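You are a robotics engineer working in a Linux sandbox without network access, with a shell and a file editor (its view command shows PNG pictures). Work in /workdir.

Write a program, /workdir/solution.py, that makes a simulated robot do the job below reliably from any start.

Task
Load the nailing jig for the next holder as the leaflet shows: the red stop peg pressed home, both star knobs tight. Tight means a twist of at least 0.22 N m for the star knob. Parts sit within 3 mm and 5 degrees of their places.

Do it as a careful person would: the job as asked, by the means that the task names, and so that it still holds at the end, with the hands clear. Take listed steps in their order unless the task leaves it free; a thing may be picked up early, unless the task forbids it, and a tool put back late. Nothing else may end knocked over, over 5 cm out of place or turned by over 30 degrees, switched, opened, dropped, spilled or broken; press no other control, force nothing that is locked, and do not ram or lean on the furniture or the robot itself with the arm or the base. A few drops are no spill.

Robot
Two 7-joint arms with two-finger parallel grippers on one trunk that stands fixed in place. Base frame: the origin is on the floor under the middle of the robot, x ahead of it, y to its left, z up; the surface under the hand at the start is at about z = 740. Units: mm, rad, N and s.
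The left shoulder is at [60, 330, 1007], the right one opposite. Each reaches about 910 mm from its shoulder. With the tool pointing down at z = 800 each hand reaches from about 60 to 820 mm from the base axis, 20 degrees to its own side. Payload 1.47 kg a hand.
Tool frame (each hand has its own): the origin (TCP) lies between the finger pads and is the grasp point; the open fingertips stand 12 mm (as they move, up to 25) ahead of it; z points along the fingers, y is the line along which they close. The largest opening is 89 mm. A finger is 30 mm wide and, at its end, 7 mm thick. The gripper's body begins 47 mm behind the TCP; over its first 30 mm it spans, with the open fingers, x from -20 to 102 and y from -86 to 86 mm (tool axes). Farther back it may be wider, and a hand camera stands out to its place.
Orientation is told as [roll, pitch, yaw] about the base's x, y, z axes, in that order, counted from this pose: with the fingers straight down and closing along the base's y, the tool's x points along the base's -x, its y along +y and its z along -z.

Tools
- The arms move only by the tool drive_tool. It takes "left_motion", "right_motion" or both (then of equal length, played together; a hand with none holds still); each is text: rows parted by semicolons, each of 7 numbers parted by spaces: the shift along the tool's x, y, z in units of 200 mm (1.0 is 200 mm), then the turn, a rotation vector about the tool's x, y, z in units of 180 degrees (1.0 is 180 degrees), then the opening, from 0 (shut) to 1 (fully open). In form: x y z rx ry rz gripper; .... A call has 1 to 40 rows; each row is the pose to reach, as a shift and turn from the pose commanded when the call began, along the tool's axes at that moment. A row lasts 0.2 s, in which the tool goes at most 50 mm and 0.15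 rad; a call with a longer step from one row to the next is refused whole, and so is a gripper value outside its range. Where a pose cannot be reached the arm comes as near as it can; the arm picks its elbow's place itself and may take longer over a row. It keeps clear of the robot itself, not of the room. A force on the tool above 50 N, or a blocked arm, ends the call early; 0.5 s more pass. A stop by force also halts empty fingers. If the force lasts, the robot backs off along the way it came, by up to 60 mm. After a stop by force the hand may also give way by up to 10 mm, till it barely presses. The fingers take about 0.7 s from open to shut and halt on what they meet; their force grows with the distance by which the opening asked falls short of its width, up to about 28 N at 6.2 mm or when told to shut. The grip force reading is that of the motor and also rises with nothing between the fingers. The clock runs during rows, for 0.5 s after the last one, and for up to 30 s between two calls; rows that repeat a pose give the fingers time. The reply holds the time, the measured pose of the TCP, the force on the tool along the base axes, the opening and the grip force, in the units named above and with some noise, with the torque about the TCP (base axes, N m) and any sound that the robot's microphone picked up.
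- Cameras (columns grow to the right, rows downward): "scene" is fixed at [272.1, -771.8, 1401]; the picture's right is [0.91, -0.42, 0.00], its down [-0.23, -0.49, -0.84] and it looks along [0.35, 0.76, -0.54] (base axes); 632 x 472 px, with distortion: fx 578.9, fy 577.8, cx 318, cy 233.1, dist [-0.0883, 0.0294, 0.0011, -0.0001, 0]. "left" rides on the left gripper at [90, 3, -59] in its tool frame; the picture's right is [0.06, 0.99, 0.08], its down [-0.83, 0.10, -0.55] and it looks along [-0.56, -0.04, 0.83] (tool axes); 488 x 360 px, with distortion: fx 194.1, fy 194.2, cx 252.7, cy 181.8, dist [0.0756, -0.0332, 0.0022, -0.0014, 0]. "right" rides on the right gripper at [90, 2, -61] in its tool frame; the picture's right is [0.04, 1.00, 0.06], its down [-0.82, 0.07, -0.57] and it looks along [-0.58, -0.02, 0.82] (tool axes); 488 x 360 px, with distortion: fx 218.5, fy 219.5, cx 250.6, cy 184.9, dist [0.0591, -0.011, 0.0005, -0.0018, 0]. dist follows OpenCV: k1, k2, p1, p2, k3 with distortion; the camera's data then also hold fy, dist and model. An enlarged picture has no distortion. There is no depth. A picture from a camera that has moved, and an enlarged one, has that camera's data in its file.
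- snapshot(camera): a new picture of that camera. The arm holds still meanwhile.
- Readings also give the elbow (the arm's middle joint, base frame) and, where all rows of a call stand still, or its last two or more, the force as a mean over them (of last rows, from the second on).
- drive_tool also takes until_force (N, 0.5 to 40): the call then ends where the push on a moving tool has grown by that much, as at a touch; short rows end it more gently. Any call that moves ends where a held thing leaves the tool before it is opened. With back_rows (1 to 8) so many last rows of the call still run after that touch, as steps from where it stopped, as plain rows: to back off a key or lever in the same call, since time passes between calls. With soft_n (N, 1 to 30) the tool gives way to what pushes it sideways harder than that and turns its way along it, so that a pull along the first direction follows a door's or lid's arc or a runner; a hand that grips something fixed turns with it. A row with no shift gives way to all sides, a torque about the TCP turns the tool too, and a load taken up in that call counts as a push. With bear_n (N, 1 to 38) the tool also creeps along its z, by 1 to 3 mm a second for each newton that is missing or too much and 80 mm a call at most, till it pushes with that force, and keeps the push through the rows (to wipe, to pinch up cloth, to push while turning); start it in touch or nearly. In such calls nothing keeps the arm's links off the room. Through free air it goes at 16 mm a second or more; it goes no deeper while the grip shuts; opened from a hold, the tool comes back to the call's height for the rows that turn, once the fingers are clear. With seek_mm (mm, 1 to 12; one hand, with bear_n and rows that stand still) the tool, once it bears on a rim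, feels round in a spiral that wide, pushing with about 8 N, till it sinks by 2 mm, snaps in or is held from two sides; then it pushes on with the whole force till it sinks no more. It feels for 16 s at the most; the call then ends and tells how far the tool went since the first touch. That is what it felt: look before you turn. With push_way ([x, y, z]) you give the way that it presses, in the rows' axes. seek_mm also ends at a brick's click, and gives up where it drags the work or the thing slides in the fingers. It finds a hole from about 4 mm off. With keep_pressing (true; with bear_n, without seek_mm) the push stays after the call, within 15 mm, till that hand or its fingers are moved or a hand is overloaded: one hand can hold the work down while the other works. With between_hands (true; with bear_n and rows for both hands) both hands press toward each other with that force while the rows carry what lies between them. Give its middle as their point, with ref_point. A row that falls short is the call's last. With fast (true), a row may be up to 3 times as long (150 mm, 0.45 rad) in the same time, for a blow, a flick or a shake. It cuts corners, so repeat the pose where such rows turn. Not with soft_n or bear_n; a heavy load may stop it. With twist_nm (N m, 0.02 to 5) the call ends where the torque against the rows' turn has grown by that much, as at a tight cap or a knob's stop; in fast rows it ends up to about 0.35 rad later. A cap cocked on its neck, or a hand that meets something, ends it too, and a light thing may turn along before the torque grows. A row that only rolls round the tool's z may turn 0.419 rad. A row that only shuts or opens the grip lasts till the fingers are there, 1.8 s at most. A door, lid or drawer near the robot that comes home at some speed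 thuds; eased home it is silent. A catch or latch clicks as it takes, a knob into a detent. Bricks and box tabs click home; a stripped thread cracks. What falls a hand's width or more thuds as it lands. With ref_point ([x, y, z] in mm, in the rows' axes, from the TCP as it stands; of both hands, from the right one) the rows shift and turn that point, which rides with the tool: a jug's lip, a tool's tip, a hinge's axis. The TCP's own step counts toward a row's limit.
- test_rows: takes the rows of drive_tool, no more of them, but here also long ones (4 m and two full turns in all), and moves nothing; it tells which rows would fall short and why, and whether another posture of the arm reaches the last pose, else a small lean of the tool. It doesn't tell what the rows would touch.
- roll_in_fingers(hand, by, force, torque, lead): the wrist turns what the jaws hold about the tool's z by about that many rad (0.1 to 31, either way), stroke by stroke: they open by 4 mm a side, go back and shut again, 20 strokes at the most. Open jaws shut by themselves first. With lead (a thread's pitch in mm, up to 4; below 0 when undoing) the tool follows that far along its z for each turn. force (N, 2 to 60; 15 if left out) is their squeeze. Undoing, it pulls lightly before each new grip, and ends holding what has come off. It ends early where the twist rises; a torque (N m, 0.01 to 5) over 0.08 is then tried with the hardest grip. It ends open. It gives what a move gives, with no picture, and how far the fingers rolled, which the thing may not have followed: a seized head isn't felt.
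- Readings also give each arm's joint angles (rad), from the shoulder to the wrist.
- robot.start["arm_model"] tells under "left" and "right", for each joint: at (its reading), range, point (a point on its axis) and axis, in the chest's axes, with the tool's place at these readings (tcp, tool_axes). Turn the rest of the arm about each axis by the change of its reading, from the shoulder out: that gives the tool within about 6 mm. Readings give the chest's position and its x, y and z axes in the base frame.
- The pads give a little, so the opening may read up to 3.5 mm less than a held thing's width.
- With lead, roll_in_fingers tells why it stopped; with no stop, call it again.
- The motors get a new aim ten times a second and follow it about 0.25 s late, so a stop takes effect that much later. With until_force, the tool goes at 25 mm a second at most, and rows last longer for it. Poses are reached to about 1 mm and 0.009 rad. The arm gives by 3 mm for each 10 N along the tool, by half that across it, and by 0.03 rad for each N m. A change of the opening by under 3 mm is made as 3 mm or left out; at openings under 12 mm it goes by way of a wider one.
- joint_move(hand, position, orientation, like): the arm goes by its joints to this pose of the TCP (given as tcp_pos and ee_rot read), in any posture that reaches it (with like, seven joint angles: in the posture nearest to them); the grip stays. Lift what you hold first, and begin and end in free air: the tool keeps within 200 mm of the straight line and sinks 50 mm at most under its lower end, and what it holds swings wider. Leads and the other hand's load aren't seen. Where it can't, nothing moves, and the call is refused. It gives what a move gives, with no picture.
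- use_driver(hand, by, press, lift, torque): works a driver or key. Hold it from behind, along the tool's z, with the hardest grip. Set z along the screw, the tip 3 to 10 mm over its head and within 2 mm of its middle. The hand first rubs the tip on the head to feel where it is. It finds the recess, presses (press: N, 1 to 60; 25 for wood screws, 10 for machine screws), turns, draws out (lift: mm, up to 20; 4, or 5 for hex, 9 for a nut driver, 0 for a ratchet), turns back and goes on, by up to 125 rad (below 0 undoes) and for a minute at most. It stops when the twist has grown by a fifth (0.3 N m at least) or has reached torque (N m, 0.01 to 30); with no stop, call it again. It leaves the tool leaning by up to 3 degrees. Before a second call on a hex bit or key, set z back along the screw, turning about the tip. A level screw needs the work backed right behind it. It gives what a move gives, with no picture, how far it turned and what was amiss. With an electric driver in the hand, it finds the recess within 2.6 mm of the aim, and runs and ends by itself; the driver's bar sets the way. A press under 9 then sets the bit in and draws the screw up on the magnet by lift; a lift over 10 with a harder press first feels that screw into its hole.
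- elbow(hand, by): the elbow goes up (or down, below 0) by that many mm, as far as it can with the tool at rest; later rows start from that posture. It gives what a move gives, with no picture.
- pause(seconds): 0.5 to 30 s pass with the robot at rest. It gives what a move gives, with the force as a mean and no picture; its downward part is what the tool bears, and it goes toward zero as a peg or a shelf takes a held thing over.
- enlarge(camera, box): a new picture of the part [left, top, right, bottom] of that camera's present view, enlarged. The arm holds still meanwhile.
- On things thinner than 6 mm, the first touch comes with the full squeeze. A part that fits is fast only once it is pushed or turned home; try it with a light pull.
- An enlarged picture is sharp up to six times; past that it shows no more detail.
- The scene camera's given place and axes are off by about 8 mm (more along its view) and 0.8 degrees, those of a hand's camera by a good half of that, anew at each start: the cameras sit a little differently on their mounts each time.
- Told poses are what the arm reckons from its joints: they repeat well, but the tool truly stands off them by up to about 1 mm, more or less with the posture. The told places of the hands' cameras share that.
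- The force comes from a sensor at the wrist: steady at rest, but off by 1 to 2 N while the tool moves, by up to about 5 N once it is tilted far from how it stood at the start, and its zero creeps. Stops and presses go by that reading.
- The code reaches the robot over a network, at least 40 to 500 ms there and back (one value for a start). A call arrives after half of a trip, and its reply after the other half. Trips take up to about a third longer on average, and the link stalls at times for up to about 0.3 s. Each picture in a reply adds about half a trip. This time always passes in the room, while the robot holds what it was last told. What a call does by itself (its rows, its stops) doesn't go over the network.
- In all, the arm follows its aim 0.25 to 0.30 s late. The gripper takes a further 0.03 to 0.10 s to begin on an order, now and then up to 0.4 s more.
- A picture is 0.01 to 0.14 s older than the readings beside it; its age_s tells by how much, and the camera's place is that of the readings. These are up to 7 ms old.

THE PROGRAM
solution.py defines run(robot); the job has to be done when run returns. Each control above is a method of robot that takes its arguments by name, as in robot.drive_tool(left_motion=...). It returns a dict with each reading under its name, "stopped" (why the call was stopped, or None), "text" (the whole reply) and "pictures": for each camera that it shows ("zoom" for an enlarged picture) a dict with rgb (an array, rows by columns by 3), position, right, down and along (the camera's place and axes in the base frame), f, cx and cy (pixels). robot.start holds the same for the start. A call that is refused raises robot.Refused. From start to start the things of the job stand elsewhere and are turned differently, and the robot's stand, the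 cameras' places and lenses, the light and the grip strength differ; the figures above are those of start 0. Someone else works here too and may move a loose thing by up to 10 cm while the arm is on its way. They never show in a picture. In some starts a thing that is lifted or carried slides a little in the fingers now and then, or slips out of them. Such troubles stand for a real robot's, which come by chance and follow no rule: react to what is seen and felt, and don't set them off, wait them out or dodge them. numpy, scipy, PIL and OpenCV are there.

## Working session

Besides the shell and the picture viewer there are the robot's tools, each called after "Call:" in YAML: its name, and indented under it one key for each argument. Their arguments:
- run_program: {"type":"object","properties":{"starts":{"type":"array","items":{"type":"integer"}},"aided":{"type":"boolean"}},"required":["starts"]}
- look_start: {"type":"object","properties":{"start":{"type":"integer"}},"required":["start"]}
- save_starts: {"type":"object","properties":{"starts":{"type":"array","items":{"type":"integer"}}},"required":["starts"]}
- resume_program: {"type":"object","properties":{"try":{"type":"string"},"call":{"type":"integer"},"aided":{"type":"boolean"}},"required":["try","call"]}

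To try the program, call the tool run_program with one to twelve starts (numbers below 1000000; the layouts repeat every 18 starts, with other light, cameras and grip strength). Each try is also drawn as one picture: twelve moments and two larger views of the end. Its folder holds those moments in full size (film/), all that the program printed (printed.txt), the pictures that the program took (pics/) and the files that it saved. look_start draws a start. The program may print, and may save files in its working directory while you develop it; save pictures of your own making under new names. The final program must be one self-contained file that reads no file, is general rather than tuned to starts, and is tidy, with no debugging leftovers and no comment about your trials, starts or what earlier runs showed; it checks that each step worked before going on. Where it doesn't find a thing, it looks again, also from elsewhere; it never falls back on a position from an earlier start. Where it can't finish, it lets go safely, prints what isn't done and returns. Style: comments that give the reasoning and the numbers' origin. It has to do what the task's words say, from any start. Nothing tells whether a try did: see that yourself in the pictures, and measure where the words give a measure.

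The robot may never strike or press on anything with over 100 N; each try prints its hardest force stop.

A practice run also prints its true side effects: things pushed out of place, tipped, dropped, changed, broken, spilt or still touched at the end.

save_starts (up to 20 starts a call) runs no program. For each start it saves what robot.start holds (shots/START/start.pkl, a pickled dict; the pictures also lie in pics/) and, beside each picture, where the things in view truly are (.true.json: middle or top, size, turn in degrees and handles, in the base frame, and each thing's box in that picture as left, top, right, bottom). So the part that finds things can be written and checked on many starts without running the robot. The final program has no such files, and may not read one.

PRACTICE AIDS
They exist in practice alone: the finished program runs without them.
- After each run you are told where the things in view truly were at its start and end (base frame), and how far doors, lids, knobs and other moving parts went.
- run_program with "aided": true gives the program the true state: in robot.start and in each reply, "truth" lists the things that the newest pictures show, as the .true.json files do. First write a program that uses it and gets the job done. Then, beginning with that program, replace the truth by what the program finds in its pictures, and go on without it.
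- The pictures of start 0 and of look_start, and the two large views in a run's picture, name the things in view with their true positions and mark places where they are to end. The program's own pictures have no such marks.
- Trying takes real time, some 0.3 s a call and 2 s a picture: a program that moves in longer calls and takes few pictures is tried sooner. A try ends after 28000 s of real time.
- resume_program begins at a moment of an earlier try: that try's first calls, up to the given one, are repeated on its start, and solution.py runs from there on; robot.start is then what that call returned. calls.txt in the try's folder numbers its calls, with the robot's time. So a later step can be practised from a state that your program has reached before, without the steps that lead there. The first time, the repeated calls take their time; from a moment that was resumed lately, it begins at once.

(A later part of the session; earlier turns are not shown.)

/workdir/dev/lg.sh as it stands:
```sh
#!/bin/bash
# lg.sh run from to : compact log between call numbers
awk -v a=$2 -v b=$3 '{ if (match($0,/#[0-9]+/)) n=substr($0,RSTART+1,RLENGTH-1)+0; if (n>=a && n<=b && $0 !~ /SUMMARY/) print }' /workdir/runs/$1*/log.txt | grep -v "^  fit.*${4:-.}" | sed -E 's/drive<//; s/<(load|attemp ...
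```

Call:
run_program:
  starts: [130,131,132,133,134,135,136,137,138,139,140,141]

```text
start 130: the program ran to its end; ended at 1159 s after 456 calls; force stops 0; side effects: none; picture: runs/049_start130/film.png
truly, at the start (base frame, mm): side slat middle [673.0, 186.0, 771.0], turned -96.0 degrees; side slat middle [717.0, 180.0, 771.0], turned 84.0 degrees; tapered core middle [517.0, -302.0, 768.0], turned -135.0 degrees; face slat middle [628.0, 191.0, 788.0], turned 84.0 degrees; nail guide middle [709.0, -330.0, 753.0], turned -115.0 degrees; stop peg middle [532.0, 121.0, 796.0], turned 51.0 degrees; star knob middle [492.0, -40.0, 748.0], turned -114.0 degrees; star knob middle [514.0, -137.0, 748.0], turned -91.0 degrees; peg block middle [532.0, 121.0, 750.0], turned -124.0 degrees
truly, at the end (base frame, mm): side slat middle [713.0, -71.0, 798.0], turned -101.0 degrees; side slat middle [638.0, -63.0, 798.0], turned -92.0 degrees; tapered core middle [676.0, -67.0, 786.0], turned -97.0 degrees; face slat middle [676.0, -67.0, 834.0], turned -96.0 degrees; nail guide middle [675.0, -67.0, 852.0], turned -97.0 degrees; stop peg middle [614.0, -60.0, 792.0], turned 51.0 degrees; star knob middle [684.0, 4.0, 853.0], turned -38.0 degrees; star knob middle [667.0, -139.0, 853.0], turned -122.0 degrees; peg block middle [531.0, 120.0, 750.0], turned -124.0 degrees; slat stand middle [671.0, 186.0, 751.0], turned -96.0 degrees
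steps 14 calls 456 cpu 265 | #245 SLIP at [532. 121. 884.] | #245 Could not seat the stop peg: it has slipped out of the fingers. | #456 The jig is loaded.

start 131: the program ran to its end; ended at 1030 s after 396 calls; force stops 0; side effects: none; picture: runs/049_start131/film.png
truly, at the start (base frame, mm): side slat middle [701.0, 236.0, 771.0], turned -91.0 degrees; side slat middle [614.0, 238.0, 771.0], turned -91.0 degrees; tapered core middle [582.0, -315.0, 769.0], turned -107.0 degrees; face slat middle [657.0, 236.0, 788.0], turned -91.0 degrees; nail guide middle [720.0, -287.0, 754.0], turned -79.0 degrees; stop peg middle [486.0, 107.0, 796.0], turned 165.0 degrees; star knob middle [496.0, -22.0, 749.0], turned -81.0 degrees; star knob middle [479.0, -117.0, 749.0], turned -70.0 degrees; peg block middle [486.0, 107.0, 751.0], turned -126.0 degrees; slat stand middle [657.0, 236.0, 752.0], turned -91.0 degrees
truly, at the end (base frame, mm): side slat middle [701.0, -23.0, 798.0], turned -98.0 degrees; side slat middle [628.0, -19.0, 798.0], turned -88.0 degrees; tapered core middle [664.0, -21.0, 786.0], turned -93.0 degrees; face slat middle [664.0, -21.0, 833.0], turned -93.0 degrees; nail guide middle [663.0, -21.0, 850.0], turned -93.0 degrees; stop peg middle [604.0, -19.0, 792.0], turned 160.0 degrees; star knob middle [668.0, 48.0, 850.0], turned -120.0 degrees; star knob middle [660.0, -91.0, 850.0], turned -129.0 degrees; peg block middle [486.0, 107.0, 751.0], turned -126.0 degrees; slat stand middle [657.0, 236.0, 752.0], turned -91.0 degrees
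steps 14 calls 396 cpu 198 | #396 The jig is loaded.

start 132: the program ran to its end; ended at 1062 s after 422 calls; force stops 0; side effects: none; picture: runs/049_start132/film.png
truly, at the start (base frame, mm): side slat middle [635.0, 257.0, 763.0], turned -79.0 degrees; side slat middle [593.0, 248.0, 763.0], turned -79.0 degrees; tapered core middle [549.0, -179.0, 760.0], turned -98.0 degrees; face slat middle [677.0, 264.0, 780.0], turned -79.0 degrees; nail guide middle [752.0, -173.0, 746.0], turned -70.0 degrees; stop peg middle [478.0, 191.0, 787.0], turned -10.0 degrees; star knob middle [567.0, 68.0, 741.0], turned -103.0 degrees; star knob middle [538.0, -57.0, 741.0], turned -108.0 degrees; peg block middle [478.0, 191.0, 743.0], turned -43.0 degrees; slat stand middle [635.0, 256.0, 744.0], turned -79.0 degrees
truly, at the end (base frame, mm): side slat middle [638.0, 38.0, 789.0], turned -83.0 degrees; side slat middle [709.0, 41.0, 789.0], turned -93.0 degrees; tapered core middle [673.0, 39.0, 778.0], turned -88.0 degrees; face slat middle [674.0, 40.0, 824.0], turned -88.0 degrees; nail guide middle [672.0, 40.0, 840.0], turned -88.0 degrees; stop peg middle [614.0, 37.0, 783.0], turned 50.0 degrees; star knob middle [676.0, -29.0, 841.0], turned 110.0 degrees; star knob middle [670.0, 107.0, 841.0], turned 116.0 degrees; peg block middle [478.0, 191.0, 743.0], turned -43.0 degrees; slat stand middle [635.0, 256.0, 744.0], turned -79.0 degrees
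steps 14 calls 422 cpu 195 | #275 Could not seat the nail guide: it is no longer where it was. | #422 The jig is loaded.

start 133: the program ran to its end; ended at 1000 s after 402 calls; force stops 1, the hardest at 50 N; side effects: none; picture: runs/049_start133/film.png
truly, at the start (base frame, mm): side slat middle [566.0, 249.0, 776.0], turned -76.0 degrees; side slat middle [648.0, 268.0, 776.0], turned 104.0 degrees; tapered core middle [591.0, -217.0, 773.0], turned -92.0 degrees; face slat middle [607.0, 259.0, 792.0], turned 104.0 degrees; nail guide middle [723.0, -269.0, 759.0], turned -105.0 degrees; stop peg middle [522.0, 34.0, 799.0], turned -29.0 degrees; star knob middle [473.0, -38.0, 754.0], turned -80.0 degrees; star knob middle [497.0, -101.0, 754.0], turned -70.0 degrees; peg block middle [522.0, 34.0, 756.0], turned -64.0 degrees; slat stand middle [607.0, 258.0, 757.0], turned -76.0 degrees
truly, at the end (base frame, mm): side slat middle [713.0, -15.0, 801.0], turned -96.0 degrees; side slat middle [642.0, -13.0, 801.0], turned -86.0 degrees; tapered core middle [678.0, -14.0, 790.0], turned -91.0 degrees; face slat middle [678.0, -15.0, 835.0], turned -91.0 degrees; nail guide middle [677.0, -14.0, 852.0], turned -91.0 degrees; stop peg middle [619.0, -13.0, 796.0], turned -32.0 degrees; star knob middle [679.0, 52.0, 852.0], turned 31.0 degrees; star knob middle [676.0, -82.0, 852.0], turned 23.0 degrees; slat stand middle [604.0, 258.0, 757.0], turned -77.0 degrees; peg block middle [522.0, 34.0, 756.0], turned -64.0 degrees
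steps 14 calls 402 cpu 201 | #402 The jig is loaded.

start 134: the program ran to its end; ended at 1042 s after 403 calls; force stops 0; side effects: none; picture: runs/049_start134/film.png
truly, at the start (base frame, mm): side slat middle [634.0, 248.0, 778.0], turned -86.0 degrees; side slat middle [592.0, 246.0, 778.0], turned -86.0 degrees; tapered core middle [541.0, -238.0, 775.0], turned -113.0 degrees; face slat middle [677.0, 250.0, 795.0], turned -86.0 degrees; nail guide middle [682.0, -240.0, 761.0], turned -73.0 degrees; stop peg middle [468.0, 134.0, 802.0], turned 147.0 degrees; star knob middle [503.0, -5.0, 756.0], turned -52.0 degrees; star knob middle [547.0, -31.0, 756.0], turned -86.0 degrees; peg block middle [468.0, 134.0, 758.0], turned -126.0 degrees; slat stand middle [634.0, 247.0, 759.0], turned -86.0 degrees
truly, at the end (base frame, mm): side slat middle [617.0, 5.0, 804.0], turned -85.0 degrees; side slat middle [688.0, 6.0, 804.0], turned -95.0 degrees; tapered core middle [652.0, 5.0, 792.0], turned -90.0 degrees; face slat middle [653.0, 6.0, 838.0], turned -90.0 degrees; nail guide middle [651.0, 6.0, 855.0], turned -90.0 degrees; stop peg middle [593.0, 5.0, 798.0], turned 146.0 degrees; star knob middle [652.0, 73.0, 855.0], turned 121.0 degrees; star knob middle [652.0, -63.0, 855.0], turned 53.0 degrees; peg block middle [468.0, 134.0, 758.0], turned -126.0 degrees; slat stand middle [633.0, 248.0, 759.0], turned -86.0 degrees
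steps 14 calls 403 cpu 190 | #403 The jig is loaded.

start 135: the program ran to its end; ended at 979 s after 421 calls; force stops 0; side effects: none; picture: runs/049_start135/film.png
truly, at the start (base frame, mm): side slat middle [653.0, 180.0, 776.0], turned -112.0 degrees; side slat middle [696.0, 161.0, 776.0], turned 68.0 degrees; tapered core middle [508.0, -288.0, 774.0], turned -95.0 degrees; face slat middle [611.0, 198.0, 795.0], turned 68.0 degrees; nail guide middle [657.0, -292.0, 758.0], turned -90.0 degrees; stop peg middle [511.0, 14.0, 803.0], turned 178.0 degrees; star knob middle [453.0, -52.0, 753.0], turned -105.0 degrees; star knob middle [422.0, -152.0, 753.0], turned -77.0 degrees; peg block middle [511.0, 14.0, 755.0], turned -107.0 degrees
truly, at the end (base frame, mm): side slat middle [686.0, -64.0, 804.0], turned -101.0 degrees; side slat middle [610.0, -56.0, 804.0], turned -92.0 degrees; tapered core middle [647.0, -60.0, 792.0], turned -96.0 degrees; face slat middle [648.0, -59.0, 842.0], turned -96.0 degrees; nail guide middle [647.0, -61.0, 860.0], turned -96.0 degrees; stop peg middle [584.0, -54.0, 798.0], turned 172.0 degrees; star knob middle [655.0, 13.0, 861.0], turned -31.0 degrees; star knob middle [640.0, -134.0, 861.0], turned 20.0 degrees; slat stand middle [653.0, 179.0, 756.0], turned -112.0 degrees; peg block middle [511.0, 14.0, 755.0], turned -107.0 degrees
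steps 14 calls 421 cpu 198 | #59 Could not seat the core: it is no longer where it was. | #421 The jig is loaded.

start 136: the program ran to its end; ended at 1156 s after 402 calls; force stops 0; side effects: none; picture: runs/049_start136/film.png
truly, at the start (base frame, mm): side slat middle [610.0, 314.0, 772.0], turned -70.0 degrees; side slat middle [570.0, 299.0, 772.0], turned -70.0 degrees; tapered core middle [570.0, -253.0, 770.0], turned -66.0 degrees; face slat middle [650.0, 327.0, 789.0], turned -70.0 degrees; nail guide middle [756.0, -203.0, 756.0], turned -91.0 degrees; stop peg middle [486.0, 87.0, 797.0], turned 111.0 degrees; star knob middle [483.0, -18.0, 750.0], turned -104.0 degrees; star knob middle [548.0, -29.0, 750.0], turned -52.0 degrees; peg block middle [486.0, 87.0, 753.0], turned -60.0 degrees; slat stand middle [610.0, 313.0, 754.0], turned -70.0 degrees
truly, at the end (base frame, mm): side slat middle [617.0, 31.0, 798.0], turned -83.0 degrees; side slat middle [689.0, 34.0, 798.0], turned -93.0 degrees; tapered core middle [653.0, 32.0, 787.0], turned -88.0 degrees; face slat middle [654.0, 33.0, 833.0], turned -88.0 degrees; nail guide middle [653.0, 32.0, 850.0], turned -88.0 degrees; stop peg middle [594.0, 30.0, 793.0], turned 110.0 degrees; star knob middle [651.0, 100.0, 851.0], turned -4.0 degrees; star knob middle [656.0, -37.0, 851.0], turned -73.0 degrees; peg block middle [486.0, 87.0, 753.0], turned -60.0 degrees; slat stand middle [610.0, 313.0, 754.0], turned -70.0 degrees
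steps 14 calls 402 cpu 191 | #402 The jig is loaded.

start 137: the program ran to its end; ended at 1072 s after 438 calls; force stops 0; side effects: none; picture: runs/049_start137/film.png
truly, at the start (base frame, mm): side slat middle [596.0, 242.0, 767.0], turned 62.0 degrees; side slat middle [522.0, 283.0, 767.0], turned -118.0 degrees; tapered core middle [529.0, -230.0, 764.0], turned -102.0 degrees; face slat middle [559.0, 263.0, 783.0], turned 62.0 degrees; nail guide middle [707.0, -275.0, 750.0], turned -79.0 degrees; stop peg middle [460.0, 16.0, 790.0], turned 80.0 degrees; star knob middle [481.0, -39.0, 745.0], turned -71.0 degrees; star knob middle [449.0, -111.0, 745.0], turned -84.0 degrees; peg block middle [460.0, 16.0, 747.0], turned -84.0 degrees; slat stand middle [559.0, 263.0, 748.0], turned -118.0 degrees
truly, at the end (base frame, mm): side slat middle [625.0, -12.0, 792.0], turned -86.0 degrees; side slat middle [695.0, -14.0, 792.0], turned -96.0 degrees; tapered core middle [660.0, -13.0, 781.0], turned -91.0 degrees; face slat middle [660.0, -13.0, 826.0], turned -91.0 degrees; nail guide middle [659.0, -13.0, 843.0], turned -91.0 degrees; stop peg middle [601.0, -12.0, 787.0], turned 77.0 degrees; star knob middle [661.0, 53.0, 843.0], turned 96.0 degrees; star knob middle [658.0, -81.0, 843.0], turned 37.0 degrees; slat stand middle [559.0, 263.0, 748.0], turned -118.0 degrees; peg block middle [459.0, 16.0, 747.0], turned -84.0 degrees
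steps 14 calls 438 cpu 197 | #65 SLIP at [ 574. -188.  949.] | #65 Could not seat the core: it has slipped out of the fingers. | #295 Could not seat the nail guide: it is no longer where it was. | #438 The jig is loaded.

start 138: the program ran to its end; ended at 980 s after 395 calls; force stops 0; side effects: none; picture: runs/049_start138/film.png
truly, at the start (base frame, mm): side slat middle [609.0, 243.0, 765.0], turned -81.0 degrees; side slat middle [651.0, 249.0, 765.0], turned -81.0 degrees; tapered core middle [550.0, -304.0, 762.0], turned -54.0 degrees; face slat middle [566.0, 235.0, 782.0], turned -81.0 degrees; nail guide middle [708.0, -322.0, 748.0], turned -97.0 degrees; stop peg middle [477.0, 54.0, 789.0], turned -121.0 degrees; star knob middle [577.0, -185.0, 743.0], turned -121.0 degrees; star knob middle [480.0, -125.0, 743.0], turned -86.0 degrees; peg block middle [477.0, 54.0, 745.0], turned -89.0 degrees
truly, at the end (base frame, mm): side slat middle [616.0, -37.0, 791.0], turned -89.0 degrees; side slat middle [687.0, -42.0, 791.0], turned -99.0 degrees; tapered core middle [652.0, -40.0, 780.0], turned -94.0 degrees; face slat middle [652.0, -40.0, 826.0], turned -94.0 degrees; nail guide middle [651.0, -40.0, 843.0], turned -94.0 degrees; stop peg middle [592.0, -36.0, 785.0], turned 52.0 degrees; star knob middle [646.0, -109.0, 844.0], turned -162.0 degrees; star knob middle [656.0, 28.0, 844.0], turned -152.0 degrees; slat stand middle [602.0, 241.0, 746.0], turned -80.0 degrees; peg block middle [477.0, 54.0, 745.0], turned -89.0 degrees
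steps 14 calls 395 cpu 186 | #395 The jig is loaded.

start 139: the program ran to its end; ended at 1331 s after 633 calls; force stops 0; side effects: none; picture: runs/049_start139/film.png
truly, at the start (base frame, mm): side slat middle [644.0, 223.0, 777.0], turned -68.0 degrees; side slat middle [688.0, 240.0, 777.0], turned 112.0 degrees; tapered core middle [469.0, -276.0, 774.0], turned -111.0 degrees; face slat middle [602.0, 206.0, 795.0], turned 112.0 degrees; nail guide middle [671.0, -345.0, 759.0], turned -98.0 degrees; stop peg middle [508.0, 59.0, 803.0], turned -37.0 degrees; star knob middle [502.0, -56.0, 753.0], turned -105.0 degrees; star knob middle [467.0, -168.0, 753.0], turned -108.0 degrees; peg block middle [508.0, 59.0, 756.0], turned -96.0 degrees; slat stand middle [645.0, 223.0, 757.0], turned -68.0 degrees
truly, at the end (base frame, mm): side slat middle [701.0, -72.0, 805.0], turned -101.0 degrees; side slat middle [624.0, -64.0, 805.0], turned -92.0 degrees; tapered core middle [663.0, -69.0, 793.0], turned -96.0 degrees; face slat middle [663.0, -70.0, 842.0], turned -96.0 degrees; nail guide middle [662.0, -69.0, 861.0], turned -97.0 degrees; stop peg middle [599.0, -62.0, 799.0], turned -44.0 degrees; star knob middle [671.0, 5.0, 861.0], turned -36.0 degrees; star knob middle [655.0, -142.0, 861.0], turned -68.0 degrees; slat stand middle [642.0, 222.0, 757.0], turned -69.0 degrees; peg block middle [508.0, 59.0, 756.0], turned -96.0 degrees
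steps 14 calls 633 cpu 317 | #339 Could not seat the face slat: the other hand does not see it. | #347 Could not seat the face slat: the other hand does not see it. | #633 The jig is loaded.

start 140: the program ran to its end; ended at 1031 s after 404 calls; force stops 0; side effects: none; picture: runs/049_start140/film.png
truly, at the start (base frame, mm): side slat middle [657.0, 327.0, 779.0], turned 92.0 degrees; side slat middle [570.0, 326.0, 779.0], turned -88.0 degrees; tapered core middle [597.0, -177.0, 777.0], turned -82.0 degrees; face slat middle [613.0, 327.0, 796.0], turned 92.0 degrees; nail guide middle [760.0, -233.0, 762.0], turned -116.0 degrees; stop peg middle [532.0, 145.0, 804.0], turned -40.0 degrees; star knob middle [517.0, -16.0, 757.0], turned -78.0 degrees; star knob middle [484.0, -111.0, 757.0], turned -98.0 degrees; peg block middle [532.0, 145.0, 760.0], turned -43.0 degrees; slat stand middle [613.0, 327.0, 761.0], turned -88.0 degrees
truly, at the end (base frame, mm): side slat middle [711.0, 57.0, 805.0], turned -91.0 degrees; side slat middle [639.0, 52.0, 805.0], turned -81.0 degrees; tapered core middle [675.0, 54.0, 794.0], turned -86.0 degrees; face slat middle [675.0, 55.0, 841.0], turned -86.0 degrees; nail guide middle [673.0, 54.0, 858.0], turned -86.0 degrees; stop peg middle [615.0, 49.0, 800.0], turned 24.0 degrees; star knob middle [669.0, 122.0, 858.0], turned -144.0 degrees; star knob middle [679.0, -15.0, 858.0], turned 157.0 degrees; peg block middle [532.0, 145.0, 760.0], turned -43.0 degrees; slat stand middle [613.0, 326.0, 761.0], turned -89.0 degrees
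steps 14 calls 404 cpu 180 | #404 The jig is loaded.

start 141: the program ran to its end; ended at 1045 s after 402 calls; force stops 0; side effects: none; picture: runs/049_start141/film.png
truly, at the start (base frame, mm): side slat middle [682.0, 247.0, 778.0], turned -111.0 degrees; side slat middle [604.0, 278.0, 778.0], turned -111.0 degrees; tapered core middle [526.0, -290.0, 776.0], turned -93.0 degrees; face slat middle [642.0, 261.0, 795.0], turned -111.0 degrees; nail guide middle [703.0, -281.0, 762.0], turned -59.0 degrees; stop peg middle [482.0, 89.0, 802.0], turned 84.0 degrees; star knob middle [500.0, -30.0, 757.0], turned -133.0 degrees; star knob middle [483.0, -99.0, 757.0], turned -98.0 degrees; peg block middle [482.0, 89.0, 759.0], turned -103.0 degrees; slat stand middle [642.0, 262.0, 760.0], turned -111.0 degrees
truly, at the end (base frame, mm): side slat middle [707.0, -32.0, 804.0], turned -97.0 degrees; side slat middle [636.0, -29.0, 804.0], turned -88.0 degrees; tapered core middle [672.0, -31.0, 793.0], turned -92.0 degrees; face slat middle [672.0, -31.0, 838.0], turned -92.0 degrees; nail guide middle [671.0, -31.0, 855.0], turned -93.0 degrees; stop peg middle [614.0, -29.0, 799.0], turned 79.0 degrees; star knob middle [675.0, 36.0, 855.0], turned -163.0 degrees; star knob middle [669.0, -98.0, 855.0], turned -178.0 degrees; peg block middle [482.0, 89.0, 759.0], turned -103.0 degrees; slat stand middle [642.0, 262.0, 760.0], turned -111.0 degrees
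steps 14 calls 402 cpu 208 | #402 The jig is loaded.
```

```bash
cd /workdir/dev && grep -m1 "passed its" ../runs/049_start133/log.txt | cut -c1-200; grep "== step\|Could" ../runs/049_start139/log.txt; W=170 ./lg.sh 049_start139 30 130 | grep -v "go<scour" | head -90
```

```text
   #255 t460 r drive<press<attempt<_dattempt [619.4 -13.9 865.1] yaw -16.8 tilt 1.6 F [0.9 0.5 1.1] M [-0.13  0.18  0.01] op 0.0 gf 22.8  heard: snap | stops so far: 1, the hardest at 50 N | stopped i
== step 0 find the jig call #2 cpu 1
== step 1 seat the core call #59 cpu 20
== step 2 seat the far side slat call #223 cpu 74
== step 3 seat the near side slat call #281 cpu 176
== step 4 seat the face slat call #316 cpu 187
Could not seat the face slat: the other hand does not see it.
== step 4 seat the face slat call #341 cpu 196
Could not seat the face slat: the other hand does not see it.
== step 4 seat the face slat call #356 cpu 198
== step 5 seat the stop peg call #446 cpu 240
== step 6 press the stop peg home call #476 cpu 249
== step 7 seat the nail guide call #496 cpu 252
== step 8 seat the left knob call #526 cpu 261
== step 9 tighten the left knob call #553 cpu 278
== step 10 seat the right knob call #567 cpu 285
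== step 11 tighten the right knob call #595 cpu 299
== step 12 try the left knob again call #607 cpu 304
== step 13 try the right knob again call #620 cpu 312
== SUMMARY steps 14 #339 Could not seat the face slat: the other hand does not see it. | #347 Could not seat the face slat: the other hand does not see it. | #633 The jig is loaded. || core 0.59/0.7/0.2; far si 0.67/0.9/0.2; near s 0.71/1.1/0.7; face s 0.61/0.9/0.4; stop p 0.61/3.7/0.2; stop p 0.64/0.4/0.5; nail g 0.74/0.9/0.2; left k 0.72/0.3/0.6; right  0.66/0.1/0.5; left k 0.75/0.2/0.3; right  0.72/0.2/0.5
 #30 t56 r swing<travel<park<visit [450.2 -249.8 1069.5] yaw 45.1 tilt 28.1 F [0.3 -0.1 0.5] op 88.8 
 #31 t62 l swing<travel<visit<survey [500.4 200. 1060.] yaw 0.0 tilt 0.2 F [0. 0. -0.2] op 88.8 
 see #33 sight core 0.19 at [695.4 213.2 743.] yaw 112.0 moved [0.66 -0.77 0.03] [0.31 -0.24 -0.06] 
 see #34 sight core 0.16 at [626.1 248.9 743.2] yaw -68.2 moved [-0.12 -0.39 0.04] [0.2 0.05 0.44] 
 see #35 sight core 0.22 at [618.1 181.4 742.9] yaw 112.9 moved [0.38 0.02 -0.16] [0.02 0.3 -0.45] 
 #36 t70 l swing<travel<park<visit [449.8 249.5 1069.4] yaw -44.8 tilt 28.0 F [-0.1 0. 0.1] op 88.8 
 #37 t76 r swing<travel<visit<survey [500.2 -199.7 1059.8] yaw 0.0 tilt 0.3 F [0. 0. 0.1] op 88.8 
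 see #39 sight guide 0.37 at [672.6 -334. 743.6] yaw -98.3 moved [0.39 0.04 0.13] [0.08 -0.25 -0.09] 
 see #40 sight guide 0.32 at [672. -344. 742.8] yaw 81.8 moved [0.63 -0.26 -0.11] [0.17 -0.19 -0.17] 
 see #41 sight guide 0.72 at [671.8 -343.9 742.8] yaw -98.0 moved [-0.7 0.22 -0.17] [0.03 0.11 0.11] 
 see #43 sight knob 0.78 at [501.3 -55.2 743.3] yaw 44.8 moved [1.61 0.79 0.17] [0.02 0.05 4.52] 
 see #44 sight knob 0.85 at [466.7 -167.2 743.1] yaw 42.3 moved [1.33 0.48 0.06] [-0.02 0.04 2.46] 
 see #45 sight knob 0.80 at [501.3 -55.1 743.2] yaw 45.2 moved [1.15 1.11 0.2] [0.08 -0.02 2.69] 
 see #46 sight knob 0.83 at [466.7 -167.2 743.1] yaw 42.4 moved [1.29 0.57 0.05] [-0.01 0.03 0.47] 
 #47 t91 r swing<travel<park<visit [449.9 -249.6 1070.3] yaw 44.8 tilt 28.1 F [0.3 0.3 0.] op 88.8 
 #48 t98 l swing<travel<visit<survey [499.9 200. 1060.] yaw -0.0 tilt 0.3 F [-0.3 0. 0.2] op 88.8 
 see #50 sight rack 0.57 at [646. 222. 741.8] yaw -67.7 moved [-0.38 -9. -0.69] [0.14 0.06 -0.15] 
 see #51 sight rack 0.20 at [679.6 235.9 742.4] yaw -67.7 moved [-0.31 0.82 -0.39] [0.03 0.21 -0.26] 
 see #52 sight rack 0.57 at [645.7 222. 742.2] yaw -67.7 moved [-0.41 0.8 -0.45] [-0.08 0.01 -0.] 
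 see #54 find_racked face 0.77 at [601.8 205.4 792.2] yaw 112.4 moved [1.55 -0.69 -0.37] [0.94 0.05 0.08] 
 see #54 find_racked side 0.75 at [645.5 221.4 778.4] yaw -67.6 moved [0.38 -0.5 0.37] [-2.05 0.09 -0.02] 
 see #54 find_racked side 0.82 at [688.3 239.3 778.8] yaw 112.2 moved [-0.07 -0.31 -0.34] [1.64 -0.09 0.06] 
 see #56 sight peg 0.10 at [747. -77.6 766.9] yaw 0.1 moved [-2.39 3.18 1.7] [-0.06 0.05 0.03] 
 see #57 sight peg 0.11 at [825.7 162.4 765.3] yaw -0.0 moved [-0.53 0.29 -0.06] [-0.07 -0.07 0.04] 
 see #58 sight peg 0.70 at [508. 58.2 765.1] yaw 0.7 moved [0.4 0.6 -0.23] [0.17 -0.06 0.57] 
 see #59 find_block block 0.77 at [507.9 58.2 742.7] yaw -5.8 moved [-0.04 0.01 -0.38] [-0.17 0.05 -5.77] 
== step 1 seat the core call #59 cpu 20
 #60 t110 l swing<travel<park<visit [450. 249.4 1070.2] yaw -45.2 tilt 28.1 F [0.2 -0.1 0.] op 88.8 
 #61 t116 r swing<travel<visit<survey [500.4 -199.7 1059.8] yaw -0.1 tilt 0.1 F [-0.4 -0.2 0.2] op 88.8 
 see #63 sight core 0.12 at [819.3 -138.4 741.] yaw -175.7 moved [6.09 -0.67 -1.73] [-0. 0.03 -0.09] 
 see #64 sight core 0.11 at [825.7 -166. 742.7] yaw 0.3 moved [0.55 0.01 0.03] [-0.24 0.26 0.14] 
 see #65 sight core 0.14 at [820.1 -165.4 741.4] yaw -175.3 moved [4.86 -2.05 -1.63] [-0.11 0.15 1.35] 
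 #66 t124 r swing<travel<park<visit [450.2 -250.2 1069.8] yaw 45.0 tilt 28.1 F [-0.2 -0.3 0.] op 88.8 
 #67 t131 l swing<travel<visit<survey [499.6 200. 1060.4] yaw 0.2 tilt 0.1 F [0. -0.4 0.2] op 88.8 
 see #69 sight core 0.14 at [826.8 104. 743.2] yaw -0.8 moved [-0.5 -0.48 0.] [-0.42 -0.06 0.28] 
 see #70 sight core 0.11 at [704.1 94.3 743.1] yaw 178.7 moved [-0.86 -0.29 0.09] [0.12 -0. 0.48] 
 see #71 sight core 0.21 at [406.4 210.1 743.1] yaw 78.8 moved [0.91 -0.75 0.03] [-0.17 0.02 -1.26] 
 #72 t139 l swing<travel<park<visit [449.5 250.2 1069.7] yaw -45.0 tilt 28.2 F [0.1 -0.1 0.6] op 88.8 
 #73 t145 r swing<travel<visit<scour [648.1 -67.4 953.3] yaw -6.9 tilt 0.1 F [-0.4 -0.4 0.3] op 88.8 
 #84 t154 r swing<travel<visit<scour [584.8 -73.8 952.9] yaw -4.7 tilt 0.1 F [-0.3 0.1 -0.1] op 88.8 
 #95 t165 r swing<travel<visit<scour [677.4 -86.2 953.4] yaw -9.3 tilt 0.3 F [0. -0.7 0.1] op 88.8 
 #106 t180 r swing<travel<park<visit [450.2 -250.2 1070.1] yaw 44.8 tilt 28.0 F [-0.4 0.1 -0.1] op 88.8 
 #107 t186 l swing<travel<visit<scour [585.3 73.4 953.4] yaw 4.9 tilt 0.1 F [0.3 -0.1 0.2] op 88.8 
 see #117 scour core 0.40 at [718.2 -35.6 813.] yaw -101.4 moved [718.22 -35.63 812.96] [-78.57 95.17 -64.4] 
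 see #119 is_there core 0.36 at [706.7 -59.2 812.4] yaw -102.1 moved [-25.28 -6.83 0.57] [-3.2 103.06 147.5] 
 see #121 is_there core 0.17 at [641.7 191.4 808.5] yaw -69.2 moved [-0.42 -0.35 1.58] [-9.23 10.78 -179.25] 
 #122 t200 l swing<travel<visit<scour [677.5 86.1 953.2] yaw 9.2 tilt 0.2 F [0.1 0. 0.3] op 88.8 
```

```bash
cd /workdir/dev && W=190 ./lg.sh 049_start138 83 178 | grep -v "go<scour\|GAUGE\|lower\|measure\|examine"
```

```text
 EXAMINE #83 core (array([-0.19, 0.43, 0.23]), '0.2')
== step 2 seat the far side slat call #83 cpu 30
 WAY straight ('left', 'cost 0.6', 'w 7.2 op 23.2', 'tips', array([0.6, 9.6, 0.]), 'tilt 4 yaw -80') cpu 0.6
 WAY straight ('left', 'cost 0.0', 'w 7.2 op 31.2', 'tips', array([0.3, 4.6, 0.]), 'tilt 4 yaw -81') cpu 0.2
 #84 t132 r go<travel<park [651.4 -41.6 892.2] yaw -93.9 tilt 0.6 F [-0.1 -0.4 -0.5] op 44.4 
 #85 t136 r swing<travel<park<pick [450.2 -250.2 1069.6] yaw 45.0 tilt 27.9 F [-0.1 0.2 0.] op 44.4 
 #86 t138 l swing<travel<pick<fetch [654.2 251.1 884.7] yaw -80.5 tilt 4.1 F [-0.2 -0.4 -0.4] op 88.8 
 #87 t140 l open_to<pick<fetch [654.1 251.6 884.6] yaw -80.5 tilt 4.1 F [-0.3 -0.5 -0.3] op 30.8 
 #88 t144 l go<size_up<pick [574.8 238.9 896.1] yaw -80.5 tilt 4.0 F [-0.6 0.1 -0.1] op 30.8 uf8 
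 #90 t146 l go<size_up<pick [654.1 251.9 884.4] yaw -80.5 tilt 4.0 F [-0.2 0.1 -0.3] op 30.8 
 see #92 sight side 0.67 at [649.9 246.9 767.9] yaw -80.7 moved [1.82 0.62 1.97] [-1.61 0.19 -0.07] 
 #93 t149 l go<take<pick [654.5 249.5 832.3] yaw -80.4 tilt 4.8 F [0.1 -0.2 0.] op 30.8 uf5 
 see #95 sight side 0.61 at [649.7 243.7 766.3] yaw -80.8 moved [3.22 -1.37 0.54] [0.19 -0.1 0.03] 
 #96 t150 l go<take<pick [653.6 246.6 825.2] yaw -80.4 tilt 4.8 F [-0.6 -0.4 -0.4] op 30.8 uf5 
 #97 t153 l feel<take<pick [651.6 244.7 795.6] yaw -80.4 tilt 4.8 F [-0.4 -0.1 0.] op 30.8 uf5 
 #98 t154 l open_to<take<pick [651.8 244.9 795.9] yaw -80.3 tilt 4.7 F [0.4 0.4 0.2] op 7.1 
 #99 t157 l go<pick<fetch [651.9 245. 836.3] yaw -80.4 tilt 4.8 F [-0.1 -0.1 -0.6] op 7.1 uf35 
 WAY placing ('left', 'cost 0.0', 'w 7.2 op 23.2', 'tips', array([0.3, 4.6, 0.]), 'tilt 10 yaw -99') cpu 0.1
 #100 t159 l go<travel<visit [652.3 245. 926.2] yaw -80.4 tilt 4.8 F [0.1 0.2 -0.8] op 7.1 
 #114 t181 l open_to<release [687.5 -43.2 822.8] yaw -98.8 tilt 10.0 F [1.6 -0.3 0.4] op 22.8 
 #115 t183 l go<release [688.4 -36.9 862.4] yaw -98.8 tilt 10.0 F [-0.3 -0.2 -0.2] op 23.2 
 EXAMINE #119 far side slat (array([-0.07, 0.59, 0.34]), '0.1')
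== step 3 seat the near side slat call #119 cpu 41
 WAY straight ('left', 'cost 0.0', 'w 7.2 op 17.2', 'tips', array([0.3, 4.6, 0.]), 'tilt 8 yaw -81') cpu 0.2
 #120 t187 l go<travel<pick [685.1 -35. 895.7] yaw -98.9 tilt 10.0 F [-0.7 -0.3 -0.3] op 23.2 
 #121 t190 l swing<travel<pick<fetch [613. 235.1 896.3] yaw -81.1 tilt 7.8 F [0.2 0. 0.] op 23.2 
 #122 t190 l open_to<pick<fetch [613.1 234.9 896.4] yaw -81.1 tilt 7.8 F [0.3 0.1 0.4] op 17.2 
 #123 t194 l go<size_up<pick [534.3 221.9 900.6] yaw -81.1 tilt 7.8 F [0.2 -0.2 -0.2] op 17.2 uf8 
 #125 t196 l go<size_up<pick [613.7 235.8 896.3] yaw -81.1 tilt 7.8 F [0. 0.2 0.3] op 17.2 
 see #127 sight side 0.63 at [602.8 241.3 770.2] yaw -80.1 moved [0.08 2.79 6.03] [-1.74 0.75 -0.53] 
 #128 t200 l go<take<pick [609.7 233.9 833.7] yaw -80.4 tilt 9.0 F [0. -0.2 0.] op 17.2 uf5 
 see #130 sight side 0.47 at [603.5 241.1 770.] yaw -80.1 moved [0.34 -0.1 -0.69] [-0.22 -0.04 -0.05] 
 #131 t201 l go<take<pick [609.6 233.9 828.2] yaw -80.4 tilt 9.5 F [-0.1 -0.1 0.] op 17.2 uf5 
 #132 t204 l feel<take<pick [606.8 237.8 798.7] yaw -80.4 tilt 9.5 F [0.4 -0.1 0.2] op 17.2 uf5 
 #133 t205 l open_to<take<pick [607.1 238. 798.8] yaw -80.4 tilt 9.4 F [1.4 0.4 0.1] op 7.1 
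 #134 t208 l go<pick<fetch [606.8 237.8 839.1] yaw -80.4 tilt 9.5 F [0.4 0.1 -0.2] op 7.1 uf35 
 WAY placing ('left', 'cost 0.0', 'w 7.2 op 23.2', 'tips', array([0.3, 4.6, 0.]), 'tilt 0 yaw -89') cpu 0.1
 #135 t209 l go<travel<visit [606.9 237.9 925.7] yaw -80.4 tilt 9.6 F [0.4 -0.2 -0.3] op 7.1 
 #148 t230 l open_to<release [615.7 -37.2 825.4] yaw -89.4 tilt 1.1 F [-0.1 0. -0.4] op 23.2 
 #149 t232 l go<release [616.5 -38.2 865.7] yaw -89.4 tilt 1.0 F [-0.1 -0.6 0.1] op 23.2 
 EXAMINE #153 near side slat (array([-0.1 , 0.67, -0.53]), '0.3')
== step 4 seat the face slat call #153 cpu 52
 WAY straight None cpu 0.1
 WAY roundabout ('left', 'cost 1.9', 'w 7.2 op 31.2', 'tips', array([-46.4, 21.7, 0.]), 'tilt 0 yaw -81') cpu 13.7
 #154 t251 l go<travel<pick [615.9 -37.9 894.8] yaw -89.4 tilt 1.1 F [-0.9 -0.2 -0.7] op 23.2 
 #155 t254 l swing<travel<pick<fetch [560.2 278.7 894.9] yaw -81.0 tilt 0.6 F [-0.2 0. 0.1] op 23.2 
 #156 t256 l open_to<pick<fetch [559.8 279.8 894.4] yaw -81.0 tilt 0.6 F [-0.6 0. -0.2] op 31.3 
 #157 t259 l go<size_up<pick [480.4 267.3 895.1] yaw -81.0 tilt 0.6 F [-0.2 -0.5 -0.1] op 31.3 uf8 
 #159 t261 l go<size_up<pick [559.7 280.1 894.] yaw -80.9 tilt 0.5 F [-0.4 -0.3 0.1] op 31.3 
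 see #161 sight face 0.61 at [560.5 231. 779.8] yaw -79.9 moved [3.37 -0.12 6.78] [0.48 1.12 0.44] 
 #162 t263 l go<take<pick [551.8 275.5 864.9] yaw -79.9 tilt 1.0 F [-0.3 0.1 -0.3] op 31.3 uf5 
 see #164 sight face 0.71 at [560.5 230.6 779.9] yaw -79.9 moved [0.43 0.16 0.02] [0.21 0.03 0.09] 
 #165 t265 l go<take<pick [551.9 275.4 859.8] yaw -79.9 tilt 1.0 F [-0.2 0.2 -0.4] op 31.3 uf5 
 #166 t268 l feel<take<pick [552. 274.9 829.6] yaw -79.9 tilt 1.0 F [-0.4 -0.1 -0.3] op 31.3 uf5 
 #167 t269 l open_to<take<pick [551.9 275. 829.6] yaw -79.9 tilt 1.0 F [-0.4 0.2 -0.1] op 7.1 
 #168 t272 l go<pick<fetch [552. 274.6 869.4] yaw -79.9 tilt 1.0 F [-0.5 0.1 -0.8] op 7.1 uf35 
 #169 t278 l go<travel<visit [551.9 274.8 960.] yaw -79.9 tilt 1.1 F [-0.4 0.3 -0.7] op 7.1 
 #170 t279 l go<travel<visit [551.8 275.1 978.7] yaw -79.9 tilt 1.1 F [-0.3 -0.1 -0.7] op 7.1 
 #171 t281 l swing<travel<visit<hand_over [495.5 35. 956.9] yaw -0.2 tilt 44.1 F [-1.8 -0.7 -0.1] op 7.1 
 #172 t282 l go<hand_over<regrip [496.1 34.7 943.4] yaw -0.2 tilt 44.1 F [-1.3 -0.9 -0.1] op 7.1 
 #173 t284 r open_to<hand_over<regrip [450.4 -250.3 1070.] yaw 45.1 tilt 27.9 F [-0.3 0.4 0.2] op 88.8 
 #174 t285 r swing<hand_over<regrip [549.7 -88.6 991.9] yaw -3.4 tilt 46.3 F [0.1 0.6 0.2] op 88.8 
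 see #176 sight face 0.63 at [540.5 2.7 908.4] yaw -4.2 moved [-0.37 2.94 -1.41] [-0.82 -0.17 -0.5] 
 #177 t290 r go<take<hand_over [550.2 -31.7 941.7] yaw -3.9 tilt 45.5 F [-0.2 0.5 0.6] op 88.8 uf5 
```

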